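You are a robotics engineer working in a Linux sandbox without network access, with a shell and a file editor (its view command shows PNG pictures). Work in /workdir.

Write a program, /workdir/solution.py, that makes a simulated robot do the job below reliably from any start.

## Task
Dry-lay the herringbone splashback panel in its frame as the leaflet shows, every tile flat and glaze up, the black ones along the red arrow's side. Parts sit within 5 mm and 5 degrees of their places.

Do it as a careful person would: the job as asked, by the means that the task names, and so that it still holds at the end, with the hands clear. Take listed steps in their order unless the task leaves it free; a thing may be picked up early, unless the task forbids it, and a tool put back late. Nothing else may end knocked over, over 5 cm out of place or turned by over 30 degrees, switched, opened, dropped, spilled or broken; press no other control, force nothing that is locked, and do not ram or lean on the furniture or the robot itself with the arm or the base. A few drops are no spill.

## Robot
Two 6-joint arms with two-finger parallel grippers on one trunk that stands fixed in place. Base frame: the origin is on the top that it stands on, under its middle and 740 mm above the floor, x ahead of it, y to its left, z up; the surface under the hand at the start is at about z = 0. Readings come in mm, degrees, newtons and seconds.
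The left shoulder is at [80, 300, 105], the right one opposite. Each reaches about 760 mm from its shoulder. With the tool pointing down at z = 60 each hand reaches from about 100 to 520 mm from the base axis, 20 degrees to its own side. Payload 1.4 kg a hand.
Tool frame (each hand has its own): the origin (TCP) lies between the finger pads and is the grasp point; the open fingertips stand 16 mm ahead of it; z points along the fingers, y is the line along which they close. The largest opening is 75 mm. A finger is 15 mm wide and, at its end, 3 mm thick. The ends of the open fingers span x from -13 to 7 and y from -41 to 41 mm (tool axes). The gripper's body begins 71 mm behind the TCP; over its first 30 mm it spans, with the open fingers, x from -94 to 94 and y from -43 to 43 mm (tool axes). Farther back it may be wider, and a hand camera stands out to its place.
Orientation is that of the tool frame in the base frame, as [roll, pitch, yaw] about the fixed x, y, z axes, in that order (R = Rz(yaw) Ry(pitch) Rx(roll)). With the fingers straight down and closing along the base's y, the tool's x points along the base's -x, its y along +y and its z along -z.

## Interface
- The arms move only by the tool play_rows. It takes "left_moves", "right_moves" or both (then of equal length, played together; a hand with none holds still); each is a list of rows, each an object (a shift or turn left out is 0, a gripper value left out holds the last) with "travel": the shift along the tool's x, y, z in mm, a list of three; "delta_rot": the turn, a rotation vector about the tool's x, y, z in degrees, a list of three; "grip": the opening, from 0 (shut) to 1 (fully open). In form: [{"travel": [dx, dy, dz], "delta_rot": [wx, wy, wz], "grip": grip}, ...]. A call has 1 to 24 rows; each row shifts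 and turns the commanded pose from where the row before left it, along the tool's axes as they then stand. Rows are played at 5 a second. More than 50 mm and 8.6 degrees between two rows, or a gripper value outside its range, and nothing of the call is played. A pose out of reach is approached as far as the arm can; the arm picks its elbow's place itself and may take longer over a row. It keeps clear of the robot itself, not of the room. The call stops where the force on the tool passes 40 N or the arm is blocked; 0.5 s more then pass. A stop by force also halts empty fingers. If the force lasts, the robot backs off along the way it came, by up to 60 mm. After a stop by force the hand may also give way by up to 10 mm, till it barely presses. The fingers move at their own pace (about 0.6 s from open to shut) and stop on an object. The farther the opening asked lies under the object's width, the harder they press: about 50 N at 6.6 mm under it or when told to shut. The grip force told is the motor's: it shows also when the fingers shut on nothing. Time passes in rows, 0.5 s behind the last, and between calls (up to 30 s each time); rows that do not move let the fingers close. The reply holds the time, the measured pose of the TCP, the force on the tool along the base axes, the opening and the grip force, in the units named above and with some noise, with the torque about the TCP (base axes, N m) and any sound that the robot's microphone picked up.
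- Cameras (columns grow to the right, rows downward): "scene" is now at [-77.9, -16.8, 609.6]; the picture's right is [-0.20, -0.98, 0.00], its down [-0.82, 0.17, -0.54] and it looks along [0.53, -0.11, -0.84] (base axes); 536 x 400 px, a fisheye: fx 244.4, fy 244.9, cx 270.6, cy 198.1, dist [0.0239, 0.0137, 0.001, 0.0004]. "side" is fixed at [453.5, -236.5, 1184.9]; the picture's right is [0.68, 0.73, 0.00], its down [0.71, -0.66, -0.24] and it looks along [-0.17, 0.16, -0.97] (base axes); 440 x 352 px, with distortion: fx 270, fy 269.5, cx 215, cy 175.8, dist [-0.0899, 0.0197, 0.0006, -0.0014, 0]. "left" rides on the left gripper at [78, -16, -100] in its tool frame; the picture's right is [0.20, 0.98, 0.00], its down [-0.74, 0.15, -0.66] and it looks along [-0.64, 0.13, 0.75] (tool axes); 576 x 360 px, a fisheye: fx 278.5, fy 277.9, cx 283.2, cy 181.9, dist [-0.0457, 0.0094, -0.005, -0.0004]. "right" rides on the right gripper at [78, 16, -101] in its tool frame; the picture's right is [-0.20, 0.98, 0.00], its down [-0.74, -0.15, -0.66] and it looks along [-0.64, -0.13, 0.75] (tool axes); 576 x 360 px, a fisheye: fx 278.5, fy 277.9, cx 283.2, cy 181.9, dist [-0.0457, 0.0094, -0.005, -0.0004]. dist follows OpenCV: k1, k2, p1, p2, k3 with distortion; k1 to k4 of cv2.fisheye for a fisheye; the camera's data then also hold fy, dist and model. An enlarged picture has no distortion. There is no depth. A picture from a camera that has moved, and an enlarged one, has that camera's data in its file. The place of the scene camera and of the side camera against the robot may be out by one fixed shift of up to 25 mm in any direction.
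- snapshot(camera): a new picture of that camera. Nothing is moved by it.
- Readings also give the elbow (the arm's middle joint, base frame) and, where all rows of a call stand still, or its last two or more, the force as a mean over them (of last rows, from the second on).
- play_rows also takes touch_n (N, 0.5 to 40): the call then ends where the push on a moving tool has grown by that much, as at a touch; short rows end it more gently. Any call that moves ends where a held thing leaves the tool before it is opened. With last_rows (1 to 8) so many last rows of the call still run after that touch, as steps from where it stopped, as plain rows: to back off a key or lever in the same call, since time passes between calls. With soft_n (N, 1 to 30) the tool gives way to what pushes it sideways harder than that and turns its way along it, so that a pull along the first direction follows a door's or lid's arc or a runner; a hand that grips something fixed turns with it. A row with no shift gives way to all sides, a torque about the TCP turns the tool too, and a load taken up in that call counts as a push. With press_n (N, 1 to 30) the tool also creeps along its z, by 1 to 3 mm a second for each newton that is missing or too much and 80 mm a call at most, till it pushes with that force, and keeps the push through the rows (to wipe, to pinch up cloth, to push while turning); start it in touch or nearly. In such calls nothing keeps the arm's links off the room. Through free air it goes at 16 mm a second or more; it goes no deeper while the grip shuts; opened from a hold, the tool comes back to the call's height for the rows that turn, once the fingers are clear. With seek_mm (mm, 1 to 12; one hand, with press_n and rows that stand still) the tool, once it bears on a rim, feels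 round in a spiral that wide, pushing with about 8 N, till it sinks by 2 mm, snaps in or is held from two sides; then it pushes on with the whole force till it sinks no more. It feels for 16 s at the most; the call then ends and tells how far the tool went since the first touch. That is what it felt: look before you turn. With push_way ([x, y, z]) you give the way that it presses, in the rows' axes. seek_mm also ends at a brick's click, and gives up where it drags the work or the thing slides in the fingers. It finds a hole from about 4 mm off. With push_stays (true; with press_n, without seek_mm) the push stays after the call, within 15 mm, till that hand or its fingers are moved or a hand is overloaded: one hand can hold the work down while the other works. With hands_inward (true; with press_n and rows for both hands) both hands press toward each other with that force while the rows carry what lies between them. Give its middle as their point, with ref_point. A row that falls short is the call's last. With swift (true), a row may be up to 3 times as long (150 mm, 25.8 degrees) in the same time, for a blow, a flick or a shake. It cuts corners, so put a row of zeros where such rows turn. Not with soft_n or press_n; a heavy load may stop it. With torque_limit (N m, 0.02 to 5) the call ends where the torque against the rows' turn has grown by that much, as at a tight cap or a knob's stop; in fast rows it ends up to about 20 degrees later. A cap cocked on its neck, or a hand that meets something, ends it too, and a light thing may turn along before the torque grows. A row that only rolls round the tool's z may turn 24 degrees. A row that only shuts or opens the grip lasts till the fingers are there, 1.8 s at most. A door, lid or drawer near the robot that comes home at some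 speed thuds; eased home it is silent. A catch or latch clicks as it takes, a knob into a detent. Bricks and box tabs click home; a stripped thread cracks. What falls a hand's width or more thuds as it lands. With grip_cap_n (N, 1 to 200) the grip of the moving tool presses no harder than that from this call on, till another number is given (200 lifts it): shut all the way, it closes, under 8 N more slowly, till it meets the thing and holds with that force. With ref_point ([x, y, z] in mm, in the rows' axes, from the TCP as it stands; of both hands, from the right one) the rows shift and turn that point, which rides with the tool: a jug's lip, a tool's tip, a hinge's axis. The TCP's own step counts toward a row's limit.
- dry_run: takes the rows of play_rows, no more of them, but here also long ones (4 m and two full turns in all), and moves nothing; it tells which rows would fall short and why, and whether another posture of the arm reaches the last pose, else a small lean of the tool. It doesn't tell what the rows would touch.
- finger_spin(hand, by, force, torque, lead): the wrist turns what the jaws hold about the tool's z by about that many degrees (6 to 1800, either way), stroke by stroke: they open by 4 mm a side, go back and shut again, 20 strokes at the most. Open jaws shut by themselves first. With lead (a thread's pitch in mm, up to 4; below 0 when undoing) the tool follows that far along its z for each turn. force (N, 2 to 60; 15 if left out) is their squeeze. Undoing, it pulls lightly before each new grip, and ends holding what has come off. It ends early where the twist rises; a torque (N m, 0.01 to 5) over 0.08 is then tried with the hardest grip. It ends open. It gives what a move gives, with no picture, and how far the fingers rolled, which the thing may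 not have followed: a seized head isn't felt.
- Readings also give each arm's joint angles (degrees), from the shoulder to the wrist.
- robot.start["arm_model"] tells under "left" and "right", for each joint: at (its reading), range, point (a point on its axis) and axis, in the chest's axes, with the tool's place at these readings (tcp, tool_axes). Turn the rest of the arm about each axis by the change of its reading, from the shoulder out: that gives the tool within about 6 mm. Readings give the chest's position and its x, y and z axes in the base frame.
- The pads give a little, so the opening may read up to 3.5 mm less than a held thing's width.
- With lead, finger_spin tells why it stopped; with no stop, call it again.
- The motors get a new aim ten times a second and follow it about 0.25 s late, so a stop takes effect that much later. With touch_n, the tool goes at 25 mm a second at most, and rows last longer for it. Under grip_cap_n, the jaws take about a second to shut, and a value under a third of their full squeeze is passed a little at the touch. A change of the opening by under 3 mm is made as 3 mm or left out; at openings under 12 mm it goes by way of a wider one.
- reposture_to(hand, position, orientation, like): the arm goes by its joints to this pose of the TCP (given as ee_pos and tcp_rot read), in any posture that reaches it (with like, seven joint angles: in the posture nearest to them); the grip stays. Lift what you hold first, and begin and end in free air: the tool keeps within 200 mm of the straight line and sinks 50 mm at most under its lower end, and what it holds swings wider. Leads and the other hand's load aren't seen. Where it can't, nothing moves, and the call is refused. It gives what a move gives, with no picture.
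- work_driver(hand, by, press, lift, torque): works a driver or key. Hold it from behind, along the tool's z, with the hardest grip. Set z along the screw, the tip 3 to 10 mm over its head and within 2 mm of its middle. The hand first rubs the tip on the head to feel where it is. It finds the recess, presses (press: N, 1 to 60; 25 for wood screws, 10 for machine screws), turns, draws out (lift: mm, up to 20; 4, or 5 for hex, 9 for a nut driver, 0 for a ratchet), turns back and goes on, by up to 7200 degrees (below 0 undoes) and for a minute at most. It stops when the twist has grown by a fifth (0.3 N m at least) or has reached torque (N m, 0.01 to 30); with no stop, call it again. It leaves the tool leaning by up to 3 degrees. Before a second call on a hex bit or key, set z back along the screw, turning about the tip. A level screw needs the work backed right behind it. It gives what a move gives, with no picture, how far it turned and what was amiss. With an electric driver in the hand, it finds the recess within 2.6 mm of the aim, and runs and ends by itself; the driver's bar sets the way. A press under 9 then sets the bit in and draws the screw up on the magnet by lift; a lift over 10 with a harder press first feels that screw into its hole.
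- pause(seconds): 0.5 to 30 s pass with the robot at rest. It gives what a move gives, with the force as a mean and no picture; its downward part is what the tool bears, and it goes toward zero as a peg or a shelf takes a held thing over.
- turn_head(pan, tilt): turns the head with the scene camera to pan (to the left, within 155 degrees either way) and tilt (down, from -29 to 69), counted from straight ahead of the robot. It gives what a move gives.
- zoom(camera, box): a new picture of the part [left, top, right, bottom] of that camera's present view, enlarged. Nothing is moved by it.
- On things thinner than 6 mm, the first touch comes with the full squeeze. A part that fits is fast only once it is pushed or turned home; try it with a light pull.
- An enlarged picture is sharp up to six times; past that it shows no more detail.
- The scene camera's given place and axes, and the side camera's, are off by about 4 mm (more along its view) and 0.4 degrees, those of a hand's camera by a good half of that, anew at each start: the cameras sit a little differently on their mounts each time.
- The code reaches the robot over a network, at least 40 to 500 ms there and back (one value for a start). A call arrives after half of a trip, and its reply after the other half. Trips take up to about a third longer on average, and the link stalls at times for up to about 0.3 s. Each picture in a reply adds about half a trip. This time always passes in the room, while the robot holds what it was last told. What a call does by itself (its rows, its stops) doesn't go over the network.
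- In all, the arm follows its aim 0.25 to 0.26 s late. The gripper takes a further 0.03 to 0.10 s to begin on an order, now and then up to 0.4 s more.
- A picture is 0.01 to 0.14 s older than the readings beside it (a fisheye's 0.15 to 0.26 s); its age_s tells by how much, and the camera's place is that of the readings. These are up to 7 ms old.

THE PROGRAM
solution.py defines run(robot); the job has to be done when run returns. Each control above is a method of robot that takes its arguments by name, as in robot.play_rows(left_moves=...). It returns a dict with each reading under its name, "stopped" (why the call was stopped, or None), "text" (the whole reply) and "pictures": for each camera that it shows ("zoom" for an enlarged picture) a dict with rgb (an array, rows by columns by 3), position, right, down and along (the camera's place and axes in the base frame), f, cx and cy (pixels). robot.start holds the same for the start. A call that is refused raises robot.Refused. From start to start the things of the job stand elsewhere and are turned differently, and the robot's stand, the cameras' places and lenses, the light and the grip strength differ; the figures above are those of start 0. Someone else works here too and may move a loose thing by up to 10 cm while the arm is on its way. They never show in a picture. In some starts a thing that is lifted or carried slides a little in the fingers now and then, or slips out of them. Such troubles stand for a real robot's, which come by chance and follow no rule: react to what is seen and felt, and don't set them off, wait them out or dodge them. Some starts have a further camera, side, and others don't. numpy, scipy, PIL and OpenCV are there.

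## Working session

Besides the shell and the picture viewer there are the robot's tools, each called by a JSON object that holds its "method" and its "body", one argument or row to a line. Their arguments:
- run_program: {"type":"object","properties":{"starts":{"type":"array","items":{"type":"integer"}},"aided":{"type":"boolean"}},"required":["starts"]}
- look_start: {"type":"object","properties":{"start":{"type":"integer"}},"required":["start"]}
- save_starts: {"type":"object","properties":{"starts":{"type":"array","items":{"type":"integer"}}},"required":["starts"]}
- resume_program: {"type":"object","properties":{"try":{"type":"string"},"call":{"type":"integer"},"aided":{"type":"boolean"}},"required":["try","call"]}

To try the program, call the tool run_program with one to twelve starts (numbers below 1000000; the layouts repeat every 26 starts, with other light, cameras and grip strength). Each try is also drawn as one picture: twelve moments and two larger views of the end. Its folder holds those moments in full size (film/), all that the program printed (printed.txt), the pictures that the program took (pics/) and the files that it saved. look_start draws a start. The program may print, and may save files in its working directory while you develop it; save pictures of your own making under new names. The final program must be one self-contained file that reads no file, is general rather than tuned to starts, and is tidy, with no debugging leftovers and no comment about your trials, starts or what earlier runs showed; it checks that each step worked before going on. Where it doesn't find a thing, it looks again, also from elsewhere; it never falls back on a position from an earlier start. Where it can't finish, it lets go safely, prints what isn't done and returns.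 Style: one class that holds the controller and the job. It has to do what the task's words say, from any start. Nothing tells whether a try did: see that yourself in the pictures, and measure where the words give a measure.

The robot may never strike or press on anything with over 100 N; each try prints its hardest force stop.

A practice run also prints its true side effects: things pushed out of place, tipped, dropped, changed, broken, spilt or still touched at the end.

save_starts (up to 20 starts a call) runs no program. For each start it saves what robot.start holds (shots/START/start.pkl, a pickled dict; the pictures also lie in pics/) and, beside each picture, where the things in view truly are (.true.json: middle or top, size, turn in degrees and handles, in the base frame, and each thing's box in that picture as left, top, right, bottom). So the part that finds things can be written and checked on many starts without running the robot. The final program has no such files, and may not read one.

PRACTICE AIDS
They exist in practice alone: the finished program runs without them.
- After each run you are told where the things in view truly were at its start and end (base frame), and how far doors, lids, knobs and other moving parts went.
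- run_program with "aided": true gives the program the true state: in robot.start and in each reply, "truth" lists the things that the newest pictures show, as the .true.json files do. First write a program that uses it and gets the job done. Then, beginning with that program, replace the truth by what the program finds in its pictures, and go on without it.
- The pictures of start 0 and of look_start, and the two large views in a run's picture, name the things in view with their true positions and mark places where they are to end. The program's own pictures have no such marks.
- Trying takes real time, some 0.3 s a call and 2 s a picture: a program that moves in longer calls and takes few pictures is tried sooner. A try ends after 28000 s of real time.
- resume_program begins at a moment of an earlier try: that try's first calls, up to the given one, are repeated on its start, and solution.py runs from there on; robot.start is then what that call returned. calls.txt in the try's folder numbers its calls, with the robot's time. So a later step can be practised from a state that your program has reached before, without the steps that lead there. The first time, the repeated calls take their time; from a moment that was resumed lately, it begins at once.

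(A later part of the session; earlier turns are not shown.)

```bash
cd /workdir && wc -l src/*.py && cat src/a_head.py src/b_motion.py
```

```text
  194 src/a_head.py
  246 src/b_motion.py
  329 src/c_vision.py
  298 src/d_map.py
  180 src/e_plan.py
  378 src/f_job.py
 1625 total
"""Dry-lays the herringbone splashback panel in its frame, tile by tile in the leaflet's order.

The scene camera maps the bench. Every pick and every placing is then guided by the hand's own camera,
which fits the outlines of the tiles and of the frame and so also learns the arm's error.
Lengths are in mm. Poses are 4 x 4 matrices; a "change" is a shift and a rotation vector in the outer axes.
A step that fails raises RuntimeError, after which the bench is looked over again.
"""
import itertools
import math
from types import SimpleNamespace as Record

import cv2
import numpy as np
from scipy.linalg import block_diag
from scipy.optimize import linprog
from scipy.spatial.transform import Rotation

# Tiles: length, width and height. A tile's origin is the middle of its underside, its x runs along its length.
TILE = {'white': (103, 51, 12), 'green': (103, 51, 12), 'blue': (51, 51, 12), 'black': (103, 21, 16)}
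# Their glaze: half length, half width, radius of its upper edge.
GLAZE = {'white': (50.6, 24.65, 0.6), 'green': (50.6, 24.65, 0.6), 'blue': (24.65, 24.65, 0.6), 'black': (50.3, 9.3, 4.5)}

# The frame: its origin is on the bench under its middle, its x points to the red arrow.
OPENING = np.array([115.0, 156.0])
BATTEN, BOARD, BATTEN_TOP = 20.0, 9.4, 15.6
MODULE, PENCIL_ROW = 52.0, 22.0

# The leaflet's steps: kind, first column (from the left), first row (from the black row, which is -1), columns, rows.
LEAFLET = [
    [('black', 0, -1, 2, 1), ('black', 2, -1, 2, 1), ('black', 4, -1, 2, 1)],
    [('blue', 0, 0, 1, 1), ('white', 0, 1, 1, 2), ('white', 1, 0, 1, 2), ('blue', 2, 0, 1, 1)],
    [('green', 3, 0, 2, 1), ('green', 2, 1, 2, 1), ('green', 1, 2, 2, 1), ('green', 0, 3, 2, 1)],
    [('white', 3, 2, 1, 2), ('white', 4, 1, 1, 2), ('white', 5, 0, 1, 2)],
    [('blue', 2, 3, 1, 1), ('blue', 5, 2, 1, 1), ('green', 4, 3, 2, 1)],
]

# The arm: swing, shoulder, elbow, wrist pitch, wrist tilt, roll.
SHOULDER_OUT, UPPER_ARM, FOREARM, WRIST_LINK = 20.0, 264.0, math.hypot(245, 60), 74.0
FOREARM_BEND = math.atan2(60, 245)
WRIST_IN_TOOL = np.array([-44.0, 0.0, -166.3])
JOINT_LOW = np.radians([-140, -80, 27, -83, -80, -112])
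JOINT_HIGH = np.radians([140, 112, 170, 85, 80, 112])

# The hand, in tool axes; a finger's y counts from its pad.
FULL_OPENING = 75.0
TIP_AHEAD, TIP_HALF_LENGTH, TIP_THICKNESS = 16.0, 7.0, 3.6
TIP_CORNER = np.array([7.2, 1.8, 16.0])
FINGER_HULLS = [np.array([[x, y, z] for x, y, z in part], float) for part in (
    [(8, -.5, 16), (8, 3.5, 16), (-9, -.5, 16), (-9, 3.5, 16), (9, -.5, 0), (9, 7, 0), (-17, -.5, 0), (-17, 7, 0)],
    [(9, -.5, 0), (9, 7, 0), (-17, -.5, 0), (10, -.5, -52), (8, 28, -48), (-60, -.5, -52), (8, 28, -70), (-60, 28, -70)])]
SHUT_FINGERS = np.vstack([np.linspace([x0, 3.5 * side, 16], [x1, 26 * side, -48], 33) for x0, x1 in ((8, 9), (-9, -52)) for side in (1, -1)])
BODY_HULL = np.array(list(itertools.product((3, -94), (-46, 46), (-68, -100))), float)
HAND_BALLS = np.array([[0, 38, 4, 10], [0, -38, 4, 10], [-25, 0, -20, 10], [0, 52, -58, 14], [0, -52, -58, 14],
                       [-52, 52, -58, 14], [-52, -52, -58, 14], [-75, 30, -86, 18], [-75, -30, -86, 18],
                       [78, 0, -100, 18], [-44, 0, -125, 34]], float)
MAST = (np.array([0.0, 0.0, 0.0]), np.array([-100.0, 0.0, 480.0]), 35.0)

# The corners of the bench's map, which has cells of 2 mm.
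MAP_LOW, MAP_HIGH = np.array([-300, -1000]), np.array([860, 1000])

WOOD = np.array([165.0, 126.0, 86.0])
LEANS = (0, 10, -10, 20, -20, 30, 38)
GRIP_DEPTH = {'white': 4.5, 'green': 4.5, 'blue': 4.5, 'black': 8.0}
HOVER = 42.0
STEPS_PER_PLACE = 16
UP = np.array([0.0, 0.0, 1.0])
CUBE = np.array(list(itertools.product((-1, 1), repeat=3)), float)


def make_pose(rotation, position=(0, 0, 0)):
    pose = np.eye(4)
    pose[:3, :3], pose[:3, 3] = rotation, position
    return pose


def shift(x, y, z=0.0):
    return make_pose(np.eye(3), (x, y, z))


def turn(axis, degrees):
    return make_pose(cv2.Rodrigues(np.eye(3)['xyz'.index(axis)] * math.radians(degrees))[0])


def flat(x, y, yaw, z=0.0):
    return shift(x, y, z) @ turn('z', yaw)


def inverse(pose):
    return make_pose(pose[:3, :3].T, -pose[:3, :3].T @ pose[:3, 3])


def transform(pose, points):
    return np.asarray(points, float) @ pose[:3, :3].T + pose[:3, 3]


def moved(pose, change):
    change = np.asarray(change, float)
    return make_pose(cv2.Rodrigues(change[3:])[0] @ pose[:3, :3], pose[:3, 3] + change[:3])


def change_between(start, end):
    return np.r_[end[:3, 3] - start[:3, 3], Rotation.from_matrix(end[:3, :3] @ start[:3, :3].T).as_rotvec()]


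def size_of(change):
    """How far a change moves the ends of a tile."""
    return math.hypot(np.linalg.norm(change[:3]), 45 * np.linalg.norm(change[3:]))


def yaw_of(pose):
    """The direction that is square to the pose's y, in degrees: a tile's length, or the way a hand faces."""
    return math.degrees(math.atan2(-pose[0, 1], pose[1, 1]))


def tilt_of(pose):
    return math.degrees(math.acos(min(1.0, pose[2, 2])))


def wrapped(degrees, period=360):
    return (degrees + period / 2) % period - period / 2


def spread(across, up, tilt, yaw):
    """Standard deviations of a change, from mm and degrees."""
    return np.array([across, across, up, *np.radians([tilt, tilt, yaw])])


def rectangle(pose, length, width, z=0.0):
    return transform(pose, np.array([[1, 1, 0], [-1, 1, 0], [-1, -1, 0], [1, -1, 0]]) * [length / 2, width / 2, 0] + z * UP)


def gap(one, other):
    """Room between two convex outlines seen from above; below zero where they overlap."""
    sides = np.vstack([np.roll(outline[:, :2], 1, 0) - outline[:, :2] for outline in (one, other)])
    normals = sides[:, ::-1] * [1, -1] / (np.linalg.norm(sides, axis=1, keepdims=True) + 1e-9)
    a, b = one[:, :2] @ normals.T, other[:, :2] @ normals.T
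    return max((a.min(0) - b.max(0)).max(), (b.min(0) - a.max(0)).max())


def distance_to_segment(points, start, end):
    along = np.clip((points - start) @ (end - start) / np.sum((end - start) ** 2), 0, 1)
    return np.linalg.norm(points - start - along[:, None] * (end - start), axis=1)


def ramp(values, low, high):
    return np.clip((values - low) / (high - low), 0, 1)


# How well the pose of a thing is known before a look, along its own axes.
FIXED = spread(0.002, 0.002, 0.0005, 0.0005)
LOOSE = spread(4, 0.005, 0.005, 2)
LAID = spread(1.2, 0.005, 0.005, 0.8)
HELD = np.array([1.5, 0.7, 0.5, *np.radians([0.5, 0.6, 0.8])])
ASKEW = spread(4, 6, 8, 4)
PERCHED = spread(3, 1.5, 1.5, 2)


class Tiler:
    """The controller of both arms and the job that it does."""

    def __init__(self, robot):
        self.robot = robot
        self.arms = [self.make_arm('left', 1), self.make_arm('right', -1)]
        self.take_readings(robot.start)
        for arm in self.arms:
            arm.command = arm.reading
            arm.mount = inverse(arm.reading) @ self.camera_pose(robot.start['pictures'][arm.name])
            arm.lens = arm.mount
        self.scene_pose = self.camera_pose(robot.start['pictures']['scene'])
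        self.scene_correction = np.eye(4)
        self.frame = None
        self.bench = None
        self.park_swings = itertools.cycle((68, 105, 35))
        self.tiles = []
        self.slots = [self.make_slot(*entry) for step in LEAFLET for entry in step]

    def make_arm(self, name, side):
        start = self.robot.start
        base = np.array(start['chest position'], float)
        base[:2] += start['arm_model'][name]['point'][0][:2]
        # The error's parts: six joint offsets, four sags, the base's shift, and what is left at the present pose.
        doubt = np.r_[np.radians([1, 1, 1, 2.5, 2.5, 2.5, 0.7, 0.7, 0.7, 0.7]), 14, 14, 1.5, spread(2, 1.5, 0.9, 0.9)]
        return Record(name=name, side=side, base=base, reading=None, command=None, width=None, held=None, hold=None, grasp=None,
                      lost=None, error=np.zeros(19), doubt=np.diag(doubt ** 2), backdrop=0.0, calibrated=False)

    @staticmethod
    def make_slot(kind, column, row, columns, rows):
        """A tile's place in the frame. The aim leaves a little room at the battens that are met last."""
        x = OPENING[0] - (PENCIL_ROW / 2 if row < 0 else PENCIL_ROW + MODULE * (row + rows / 2))
        y = OPENING[1] - MODULE * (column + columns / 2)
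        yaw = 90 if columns > rows else 0
        spare = {(3, 2): 1.2, (4, 1): 0.6}.get((column, row), 0.0)
        return Record(kind=kind, place=flat(x, y, yaw, BOARD), tile=None, steps=0, widened=0, name=f'{kind} tile (column {column + 1}, row {row + 2})',
                      aim=flat(x + 0.006 * (OPENING[0] - x) + 0.1, 0.994 * y - spare, yaw, BOARD))

    # ---------------------------------------------------------------- kinematics

    @staticmethod
    def posture(arm, tool):
        """Joint angles and joint places for a tool pose, as near as the arm can stretch."""
        wrist = tool[:3, 3] + tool[:3, :3] @ WRIST_IN_TOOL
        swing = math.atan2(wrist[1] - arm.base[1], wrist[0] - arm.base[0])
        out, across = np.array([math.cos(swing), math.sin(swing), 0]), np.array([-math.sin(swing), math.cos(swing), 0])
        pitch = math.atan2(out @ tool[:3, 2], tool[2, 2]) % (2 * math.pi)
        sideways = across @ tool[:3, :3]
        shoulder = arm.base + SHOULDER_OUT * out
        hinge = wrist - WRIST_LINK * (math.sin(pitch) * out + math.cos(pitch) * UP)
        ahead, above = (hinge - shoulder) @ out, hinge[2] - shoulder[2]
        bend = math.acos(max(-1, min(1, (ahead ** 2 + above ** 2 - UPPER_ARM ** 2 - FOREARM ** 2) / (2 * UPPER_ARM * FOREARM))))
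        lift = math.atan2(ahead, above) - math.atan2(FOREARM * math.sin(bend), UPPER_ARM + FOREARM * math.cos(bend))
        elbow = shoulder + UPPER_ARM * (math.sin(lift) * out + math.cos(lift) * UP)
        angles = np.array([swing, lift, bend + FOREARM_BEND, pitch - lift - bend - FOREARM_BEND,
                           -math.asin(max(-1, min(1, sideways[2]))), math.atan2(sideways[0], sideways[1])])
        return Record(angles=angles, pitch=pitch, out=out, across=across, chain=np.array([shoulder, elbow, hinge, wrist]))

    def error_map(self, arm, tool):
        """The matrix that turns the parts of the arm's error into a change of the tool's pose."""
        posture = self.posture(arm, tool)
        shoulder, elbow, hinge, wrist = posture.chain
        tilt_axis = math.cos(posture.pitch) * posture.out - math.sin(posture.pitch) * UP
        axes = np.array([UP, posture.across, posture.across, posture.across, tilt_axis, tool[:3, 2]])
        levers = tool[:3, 3] - np.array([arm.base, shoulder, elbow, hinge, wrist, wrist])
        joints = np.vstack([np.cross(axes, levers).T, axes.T])
        loads = [(wrist - shoulder) @ posture.out / 400, (wrist - elbow) @ posture.out / 250,
                 math.sin(posture.pitch), math.sin(posture.angles[4])]
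        return np.hstack([joints, joints[:, 1:5] * loads, np.eye(6)[:, :3], np.eye(6)])

    def true_pose(self, arm):
        return moved(arm.reading, self.error_map(arm, arm.reading) @ arm.error)

    def reading_for(self, arm, tool):
        reading = tool
        for _ in range(3):
            reading = moved(tool, -self.error_map(arm, reading) @ arm.error)
        return reading

    def learn_error(self, arm, change, covariance):
        """Kalman update from a picture which moved the tool's estimate by this change."""
        to_pose = self.error_map(arm, arm.reading)
        before = to_pose @ arm.doubt @ to_pose.T
        gain = arm.doubt @ to_pose.T @ np.linalg.inv(before)
        arm.error = arm.error + gain @ change
        arm.doubt = arm.doubt - gain @ (before - covariance) @ gain.T
        arm.doubt[13:, 13:] += np.diag(spread(0.5, 0.4, 0.25, 0.25) ** 2)

    def take_readings(self, reply):
        for arm in self.arms:
            reading = make_pose(Rotation.from_euler('xyz', reply[arm.name + '_tcp_rot'], degrees=True).as_matrix(),
                                reply[arm.name + '_ee_pos'])
            if arm.reading is not None:
                way = change_between(arm.reading, reading)
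                kept = np.r_[np.ones(13), np.full(6, math.exp(-np.linalg.norm(way[:3]) / 250 - np.linalg.norm(way[3:]) / 1.2))]
                arm.error = arm.error * kept
                arm.doubt = arm.doubt * np.outer(kept, kept)
                arm.doubt[13:, 13:] += np.diag(spread(2, 1.5, 0.9, 0.9) ** 2) * (1 - kept[-1] ** 2)
            arm.reading, arm.width = reading, reply[arm.name + '_width']

    def within_reach(self, arm, tool, margin=0.0, shut=False):
        """Whether the arm can take this pose, with so many degrees and mm to spare, clear of the robot, the bench and the leaflet."""
        own = tool.copy()
        own[:3, 3] -= arm.error[10:13]
        posture = self.posture(arm, own)
        angles = posture.angles - arm.error[:6] * [1, 1, 0, 1, 1, 1]
        if (angles < JOINT_LOW + math.radians(margin)).any() or (angles > JOINT_HIGH - math.radians(margin)).any():
            return False
        shoulder, elbow, hinge, wrist = posture.chain
        hand, radii = HAND_BALLS[:, :3].copy(), HAND_BALLS[:, 3] + margin
        hand[:7, 1] -= shut * np.sign(hand[:7, 1]) * FULL_OPENING / 2
        hand = transform(own, hand)
        if (hand[3:, 2] - radii[3:]).min() < 17:
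            return False
        if arm.held is not None:
            hand = np.vstack([hand, rectangle(own @ arm.hold, *TILE[arm.held.kind][:2])])
            radii = np.r_[radii, [5 + margin] * 4]
        for start, end, radius in ((arm.base * [1, 1, 0], arm.base, 50), (shoulder, elbow, 30)):
            if (distance_to_segment(hand, start, end) < radii + radius).any():
                return False
        balls = np.vstack([hand, wrist, hinge, (hinge + elbow) / 2, elbow])
        radii = np.r_[radii, np.add([38, 40, 35, 40], margin)]
        other = self.other(arm)
        for start, end, radius in (MAST, (other.base * [1, 1, 0], other.base + UPPER_ARM * UP, 65)):
            if (distance_to_segment(balls, start, end) < radii + radius).any():
                return False
        if self.bench is None:
            return True
        under_leaning_leaflet = balls + arm.error[10:13] - 0.2 * balls[:, 2:] * self.frame.pose[:3, 0]
        return bool((self.bench.to_leaflet[self.cells(under_leaning_leaflet)] > radii + 7).all()
                    and (self.bench.top[self.cells(tool[:3, 3])] or np.linalg.norm(own[:2, 3] - arm.base[:2]) < 270))

    @staticmethod
    def cells(points):
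        cells = (np.clip(points[..., :2], MAP_LOW, MAP_HIGH - 2) - MAP_LOW).astype(int) // 2
        return cells[..., 0], cells[..., 1]

    def other(self, arm):
        return self.arms[arm is self.arms[0]]

    @staticmethod
    def about_base(arm, swing, radius, z, facing=0.0, lean=0.0):
        """A tool pose in the arm's own terms; a positive lean points the fingers the way the hand faces."""
        return flat(*arm.base[:2], swing) @ flat(radius, 0, facing, z) @ turn('y', 180 - lean)

    def route(self, arm, start, goal):
        """Poses that lead round the arm's base from start to goal, drawing in on the way where needed."""
        def terms(tool):
            x, y = tool[:2, 3] - arm.base[:2]
            swing = math.degrees(math.atan2(y, x))
            rest = change_between(turn('y', 180), turn('z', -yaw_of(tool)) @ tool)[3:]
            return np.r_[swing, math.hypot(x, y), tool[2, 3], wrapped(yaw_of(tool) - swing), np.degrees(rest)]

        def leg(a, b):
            way = np.abs(b - a)
            length = math.hypot(math.radians(way[0]) * max(a[1], b[1]), way[1], way[2])
            count = math.ceil(max(length / 32, (abs(b[0] - a[0] + b[3] - a[3]) + way[4:].sum()) / 7, way[3] / 10, way[0] / 7, 1))
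            return [flat(*arm.base[:2], c[0]) @ flat(c[1], 0, c[3], c[2]) @ moved(turn('y', 180), np.r_[0, 0, 0, np.radians(c[4:])])
                    for c in np.linspace(a, b, count + 1)[1:]]

        first, last = terms(start), terms(goal)
        choices = [[first, last]]
        for radius in (max(first[1], last[1]), min(first[1], last[1]), 400, 330, 260, 200):
            for upright in (False, True) if arm.held is None else (False,):
                stops = [np.r_[end[0], radius, end[2:4], end[4:] * (not upright)] for end in (first, last)]
                choices.append([first, *stops, last])
        best, fewest = None, math.inf
        for stops in choices:
            poses = [pose for a, b in zip(stops, stops[1:]) if np.abs(a - b).max() > 0.01 for pose in leg(a, b)] or [goal]
            faults = sum(not self.within_reach(arm, pose, -2) for pose in poses)
            if faults < fewest:
                best, fewest = poses, faults
            if faults == 0:
                break
        if fewest > 2:
            raise RuntimeError(f'no free way for the {arm.name} arm')
        return best

    # ---------------------------------------------------------------- moving

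    def play(self, arm, commands, opening=None, **options):
        """Sends the arm through these commanded poses; tells whether it got through them all."""
        for first in range(0, len(commands), 24):
            rows = []
            for command in commands[first:first + 24]:
                row = change_between(np.eye(4), inverse(arm.command) @ command)
                rows.append({'travel': row[:3].tolist(), 'delta_rot': np.degrees(row[3:]).tolist()})
                if opening is not None:
                    rows[-1]['grip'] = min(1.0, opening / FULL_OPENING)
                arm.command = command
            try:
                reply = self.robot.play_rows(**{arm.name + '_moves': rows}, **options)
            except self.robot.Refused as refusal:
                arm.command = arm.reading
                raise RuntimeError(f'a move was refused: {refusal}')
            self.take_readings(reply)
            through = not reply['stopped'] and not any('out of reach' in key for key in reply)
            if not through:
                arm.command = arm.reading
            if arm.held is not None and opening is None and arm.width < TILE[arm.held.kind][1] - 6:
                self.lose(arm, self.let_go(arm))
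                raise RuntimeError('the tile slipped out of the fingers')
            if not through:
                return False
        return True

    def move_by(self, arm, change, step=15.0, opening=None):
        """A straight move of the command, in rows of about this length."""
        change = np.asarray(change, float)
        count = math.ceil(max(np.linalg.norm(change[:3]) / step, np.linalg.norm(change[3:]) / 0.08, 1))
        return self.play(arm, [moved(arm.command, change * (i + 1) / count) for i in range(count)], opening)

    def move_to(self, arm, goal, step=15.0, opening=None):
        """A straight move through free air."""
        done = self.move_by(arm, change_between(arm.command, self.reading_for(arm, goal)), step, opening)
        if size_of(change_between(arm.command, arm.reading)) > 7:
            arm.command = arm.reading
        return done

    def travel(self, arm, goal, opening=None):
        """A longer move through free air, with the other arm out of the way."""
        for _ in range(3):
            poses = self.route(arm, self.true_pose(arm), goal)
            commands = [self.reading_for(arm, pose) for pose in poses]
            lead = change_between(arm.command, commands[0])
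            if np.linalg.norm(lead[:3]) > 45 or np.linalg.norm(lead[3:]) > 0.14:
                commands.insert(0, moved(arm.command, lead / 2))
            self.play(arm, commands + commands[-1:], opening)
            miss = size_of(change_between(self.true_pose(arm), goal))
            if miss > 7:
                arm.command = arm.reading
            if miss < 14:
                return
        raise RuntimeError(f'the {arm.name} arm did not get where it was sent')

    def settle(self, arm, goal, sideways, up, lead=8.0, tries=6):
        """Creeps up on a pose by the readings, to these tolerances. The command leads by so much at most, which limits the push."""
        for attempt in range(tries + 1):
            miss = change_between(self.true_pose(arm), goal)
            near = size_of(miss * [1, 1, 0, 1, 1, 1]) < sideways and abs(miss[2]) < up
            if near or attempt == tries:
                return near
            ahead = change_between(arm.reading, moved(arm.command, miss * (0.8 if attempt else 1.0)))
            if attempt:
                ahead = np.clip(ahead, -spread(lead, lead, 3, 3), spread(lead, lead, 3, 3))
            if not self.move_by(arm, change_between(arm.command, moved(arm.reading, ahead)), 4) and attempt:
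                return False

    def relax(self, arm):
        """Takes the push off the hand, so that it does not jump when it lets go."""
        lead = change_between(arm.reading, arm.command)[:3]
        excess = lead - np.clip(lead, [-2.5, -2.5, -5], [2.5, 2.5, 2])
        if np.abs(excess).max() > 1:
            self.move_by(arm, np.r_[-excess, 0, 0, 0])

    def set_opening(self, arm, opening):
        self.play(arm, [arm.command], opening)

    @staticmethod
    def raised(arm, tool, height):
        """The pose so far above; once clear of the tiles it also draws in, as the arm reaches less far higher up."""
        out = tool[:2, 3] - arm.base[:2]
        radius = np.linalg.norm(out)
        return shift(*(-out / radius * 0.4 * max(0.0, height - 22) * ramp(radius, 380, 460)), height) @ tool

    def rise(self, arm):
        """Up to the height at which the hand and its load pass over everything."""
        tool = self.true_pose(arm)
        missing = HOVER + TIP_AHEAD + 8 - tool[2, 3]
        if missing > 6:
            self.move_by(arm, [0, 0, min(missing, 20), 0, 0, 0], 7)
            self.move_to(arm, self.raised(arm, tool, missing))

    def park(self, arm, swing=68.0):
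        goal = self.about_base(arm, arm.side * swing, 200, 110)
        if size_of(change_between(self.true_pose(arm), goal)) > 30:
            self.rise(arm)
            self.travel(arm, goal)

    def let_go(self, arm):
        tile, arm.held = arm.held, None
        tile.pose = self.true_pose(arm) @ arm.hold
        return tile
```

```bash
cd /workdir && cat src/e_plan.py
```

```text
    # ---------------------------------------------------------------- planning

    @staticmethod
    def fingertips_at(pose, lean, roll=0):
        """The tool pose that puts the lowest point of the fingertips at this pose's origin."""
        corner = TIP_HALF_LENGTH * np.clip(lean * math.cos(math.radians(roll)) / 10, -1, 1)
        return pose @ turn('y', 180 - lean) @ turn('z', roll) @ shift(-corner, 0, -TIP_AHEAD)

    def grip(self, kind, lean):
        """The tool's pose in the axes of the tile that it grips: a shallow grip, so that the fingers clear the neighbours."""
        return self.fingertips_at(shift(0, 0, TILE[kind][2] - GRIP_DEPTH[kind] - abs(lean) / 40), lean)

    def strain(self, arm, tool, lean, shut=False):
        """The cost of working at this pose, infinite where the arm cannot come down to it."""
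        if not (self.within_reach(arm, tool, 1, shut) and self.within_reach(arm, self.raised(arm, tool, HOVER), 0, shut)):
            return math.inf
        _, _, elbow, _, tilt, roll = np.abs(np.degrees(self.posture(arm, tool).angles))
        return abs(lean) * (1 if lean > 0 else 1.5) + 0.6 * max(0, 45 - elbow) + 0.3 * max(0, roll - 95) + 0.1 * tilt

    def ways(self, kind, poses, keys=None):
        """For each arm and lean that can serve a tile at one of these (cost, pose): the least cost and its pose."""
        ways = {}
        for index, lean in keys or itertools.product((0, 1), LEANS):
            for extra, pose in poses:
                if math.dist(pose[:2, 3], self.arms[index].base[:2]) < 660:
                    cost = extra + self.strain(self.arms[index], pose @ self.grip(kind, lean), lean)
                    if cost < ways.get((index, lean), (math.inf,))[0]:
                        ways[index, lean] = cost, pose
        return ways

    def finger_room(self, tile, pose):
        """The free width beside a tile at this pose, on its left and on its right, where the fingertips come down."""
        _, width, height = TILE[tile.kind]
        rooms = []
        for side in (1, -1):
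            tip = transform(pose, [0, side * width / 2, height - GRIP_DEPTH[tile.kind] - 1.5])
            near = [outline for outline, top in self.obstacles(tile)
                    if top > tip[2] and np.linalg.norm(outline[:, :2] - tip[:2], axis=1).min() < 200]
            rooms.append(next((room for room in (17, 14, 11, 9, 7.5) if all(
                gap(rectangle(pose @ shift(1, side * (width + room) / 2), 28, room), outline) > 0 for outline in near)), 0))
        return rooms

    def ways_to_take(self, tile, pose=None):
        poses = [(min(self.finger_room(tile, alike)), alike) for alike in self.alike_poses(tile.kind, tile.pose if pose is None else pose)]
        return self.ways(tile.kind, [(4 * max(0, 14 - room), alike) for room, alike in poses if room])

    def ways_to_lay(self, slot):
        poses = self.alike_poses(slot.kind, self.frame.pose @ slot.aim)
        ways = self.ways(slot.kind, [(2 * self.release_height(None, slot.kind, pose, self.grip(slot.kind, 0)), pose) for pose in poses])
        # At a strong lean the camera only grazes the panel.
        return {key: (cost + 10 * max(0, key[1] - 20), pose) for key, (cost, pose) in ways.items()}

    def release_height(self, tile, kind, pose, tool_in_tile):
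        """How far above this pose a tile has to be let go so that the opening fingers stay above what is beside it."""
        height = 0.0
        for side in (1, -1):
            corners = [[x, side * (TILE[kind][1] + TIP_THICKNESS) / 2, TIP_AHEAD] for x in (-TIP_HALF_LENGTH, TIP_HALF_LENGTH)]
            tips = transform(pose @ tool_in_tile, corners)
            swept = rectangle(flat(*tips.mean(0)[:2], yaw_of(pose)) @ shift(0, 2.5 * side), 28, 8)
            height = max([height] + [top + 0.9 - tips[:, 2].min() for outline, top in self.obstacles(tile) if gap(swept, outline) < 0])
        return height

    def free_spots(self, tile):
        """Poses at which this tile could lie on the bare bench with room for the fingers."""
        free = self.without_things(self.bench.bare & self.bench.top, tile)
        room = 2 * cv2.distanceTransform(cv2.medianBlur(free, 7), cv2.DIST_L2, 5)
        length, width, _ = TILE[tile.kind]
        spine = np.linspace(-1, 1, 5)[:, None] * [(length - width) / 2, 0, 0]
        middles = MAP_LOW + 24 * np.argwhere(room[::12, ::12] > width / 2 + 17)
        poses = (flat(x, y, yaw) for x, y in middles for yaw in range(0, 90 if tile.kind == 'blue' else 180, 30))
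        return [pose for pose in poses if room[self.cells(transform(pose, spine))].min() > width / 2 + 17]

    def plan_relay(self, tile, takes, lays, target):
        """The best spot to put a tile down so that it can be taken again in a way that reaches its place."""
        givers = sorted(takes, key=lambda key: takes[key][0])
        givers = [key for key in givers if sum(other[0] == key[0] for other in givers[:givers.index(key)]) < 2]
        bases = [self.arms[index].base[:2] for index in {key[0] for key in lays}]

        def detour(pose):
            reach = [min(math.dist(pose[:2, 3], base) for base in group) for group in (bases, [self.arms[key[0]].base[:2] for key in givers])]
            return 0.03 * (math.dist(pose[:2, 3], tile.pose[:2, 3]) + math.dist(pose[:2, 3], target[:2, 3])) \
                + sum(0.25 * max(0, radius - 400) + 0.25 * max(0, 220 - radius) for radius in reach)

        plans = []
        for spot in sorted(self.free_spots(tile), key=detour)[:400]:
            poses = [(0, pose) for pose in self.alike_poses(tile.kind, spot)]
            puts = self.ways(tile.kind, poses, givers)
            if puts and self.misplacement(tile, spot) > 25:
                onward = min([cost + lays[key][0] for key, (cost, _) in self.ways(tile.kind, poses, list(lays)).items()] or [300])
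                plans += [(takes[key][0] + cost + onward + detour(spot), key, pose) for key, (cost, pose) in puts.items()]
            if sum(plan[0] < 300 for plan in plans) > 12:
                break
        return min(plans, key=lambda plan: plan[0], default=None)

    def plan_touch(self, tile, point, way, normal=None):
        """How to draw the shut fingers along a way from a point of a tile (all in its axes): cost, arm, tool pose; or None.

        Only upright fingers take a tile along by pressing on it. Behind the side with a given normal they may also lean,
        and with the hand turned on its side they reach farthest.
        """
        manners = [(0, 0, aside) for aside in (0, 45, -45, 90, -90)]
        if normal is not None:
            manners += [(lean, roll, aside) for lean in (12, 24, 34, 42, 50) for roll in (0, 90, -90) for aside in (0, 20, -20)]
        outlines = [outline for outline, top in self.obstacles(tile) if top > tile.pose[2, 3] + 2]
        plans = []
        for arm, (lean, roll, aside) in itertools.product(self.arms, manners):
            x, y, _ = point - transform(inverse(tile.pose), arm.base)
            tool = self.fingertips_at(flat(*point[:2], math.degrees(math.atan2(y, x)) + aside, point[2]), lean, roll)
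            if normal is not None:
                low = transform(tool, SHUT_FINGERS)
                low = low[low[:, 2] < TILE[tile.kind][2] + 1]
                back = shift(*normal * (4 + ((point - low) @ normal).max()))
                tool, low = back @ tool, cv2.convexHull(np.float32(transform(tile.pose @ back, low)[:, :2]))[:, 0]
            cost = self.strain(arm, tile.pose @ tool, lean, True)
            if (cost < min([plan[0] for plan in plans] + [math.inf]) and self.within_reach(arm, tile.pose @ shift(*way) @ tool, 0, True)
                    and (normal is None or all(gap(low, outline) > 2.5 for outline in outlines))):
                plans.append((cost, arm, tool))
        return plans[-1] if plans else None

    @staticmethod
    def pushed(tile, point, way):
        """Where a tile ends up if this point of it is moved along this way (both in its axes)."""
        pose, gyration = np.eye(4), math.hypot(*TILE[tile.kind][:2]) / 3.8
        for _ in range(8):
            lever = np.cross(UP, pose[:3, :3] @ point)
            angle = lever @ way / 8 / (gyration ** 2 + lever @ lever)
            pose = moved(pose, np.r_[way / 8 - angle * lever, angle * UP])
        return tile.pose @ pose

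    def plan_drag(self, tile):
        """How to shift a tile that no hand can grip where it lies."""
        length, width, height = TILE[tile.kind]
        touches = [(height * UP, angle, None) for angle in range(0, 360, 30)]
        for angle, part, slant in itertools.product((0, 90, 180, 270), (0, 0.55, -0.55), (0, 20, -20)):
            point = turn('z', angle)[:3, :3] @ [-1, part, 1] * [length / 2, width / 2, 2.5]
            touches.append((point, angle + slant, -turn('z', angle)[:3, 0]))
        outlines = [(outline, min(6.0, gap(self.footprint(tile), outline)) - 1) for outline, top in self.obstacles(tile)
                    if top > tile.pose[2, 3] + 2]
        plans = []
        for point, angle, normal in touches:
            direction, touch, bumps = turn('z', angle)[:3, 0], None, 0
            for distance in (15, 30, 50, 70, 90):
                goal = self.pushed(tile, point, distance * direction)
                outline = self.footprint(tile, goal, 8)
                met = [other for other, least in outlines if gap(self.footprint(tile, goal), other) < least]
                if (self.bench.to_leaflet[self.cells(outline)].min() < 8 or not self.bench.top[self.cells(outline)].all()
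                        or any(np.ptp(other, axis=0).max() > 120 for other in met) or abs(wrapped(yaw_of(goal) - yaw_of(tile.pose))) > 50):
                    break
                if (touch := touch or self.plan_touch(tile, point, 50 * direction, normal)) is None:
                    break
                bumps += len(met)
                farther = 100 + min(math.dist(arm.base[:2], goal[:2, 3]) for arm in self.arms) / 2
                cost = min([cost for cost, _ in self.ways_to_take(tile, goal).values()] + [farther])
                plans.append(Record(cost=150 + cost + 0.4 * touch[0] + 0.1 * distance + 25 * bumps + 15 * (normal is None), action='drag', tile=tile,
                                    arm=touch[1], tool=touch[2], way=distance * direction, goal=goal, pressing=normal is None))
        return min(plans, key=lambda plan: plan.cost, default=None)

    def plan(self, slot):
        """The next thing to do for a place in the frame: lay a tile there, or first bring one within reach."""
        lays = self.ways_to_lay(slot)
        if not lays:
            raise RuntimeError('the place is out of reach')
        target = self.frame.pose @ slot.aim
        tiles = self.loose_tiles(slot.kind)
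        tiles = [tile for tile in tiles if tile.pose[2, 3] > 3] or tiles
        takes = [self.ways_to_take(tile) for tile in tiles]
        plans = [Record(cost=ways[key][0] + lays[key][0] + 0.02 * math.dist(tile.pose[:2, 3], target[:2, 3]) + 70 * tile.failures,
                        action='lay', tile=tile, arm=self.arms[key[0]], lean=key[1], start=ways[key][1], goal=lays[key][1])
                 for tile, ways in zip(tiles, takes) for key in ways if key in lays]
        for tile, ways in sorted(zip(tiles, takes), key=lambda entry: (entry[0].failures, min([way[0] for way in entry[1].values()] or [999]))):
            if any(plan.cost < 100 + 70 * tile.failures or plan.action != 'lay' and plan.cost < 300 for plan in plans):
                break
            if ways and (relay := self.plan_relay(tile, ways, lays, target)) is not None:
                cost, key, goal = relay
                plans.append(Record(cost=cost + 60 + 70 * tile.failures, action='relay', tile=tile, arm=self.arms[key[0]],
                                    lean=key[1], start=ways[key][1], goal=goal))
            if (not ways or tile.failures >= 2) and (drag := self.plan_drag(tile)) is not None:
                plans.append(drag)
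        return min(plans, key=lambda plan: plan.cost, default=None)
```

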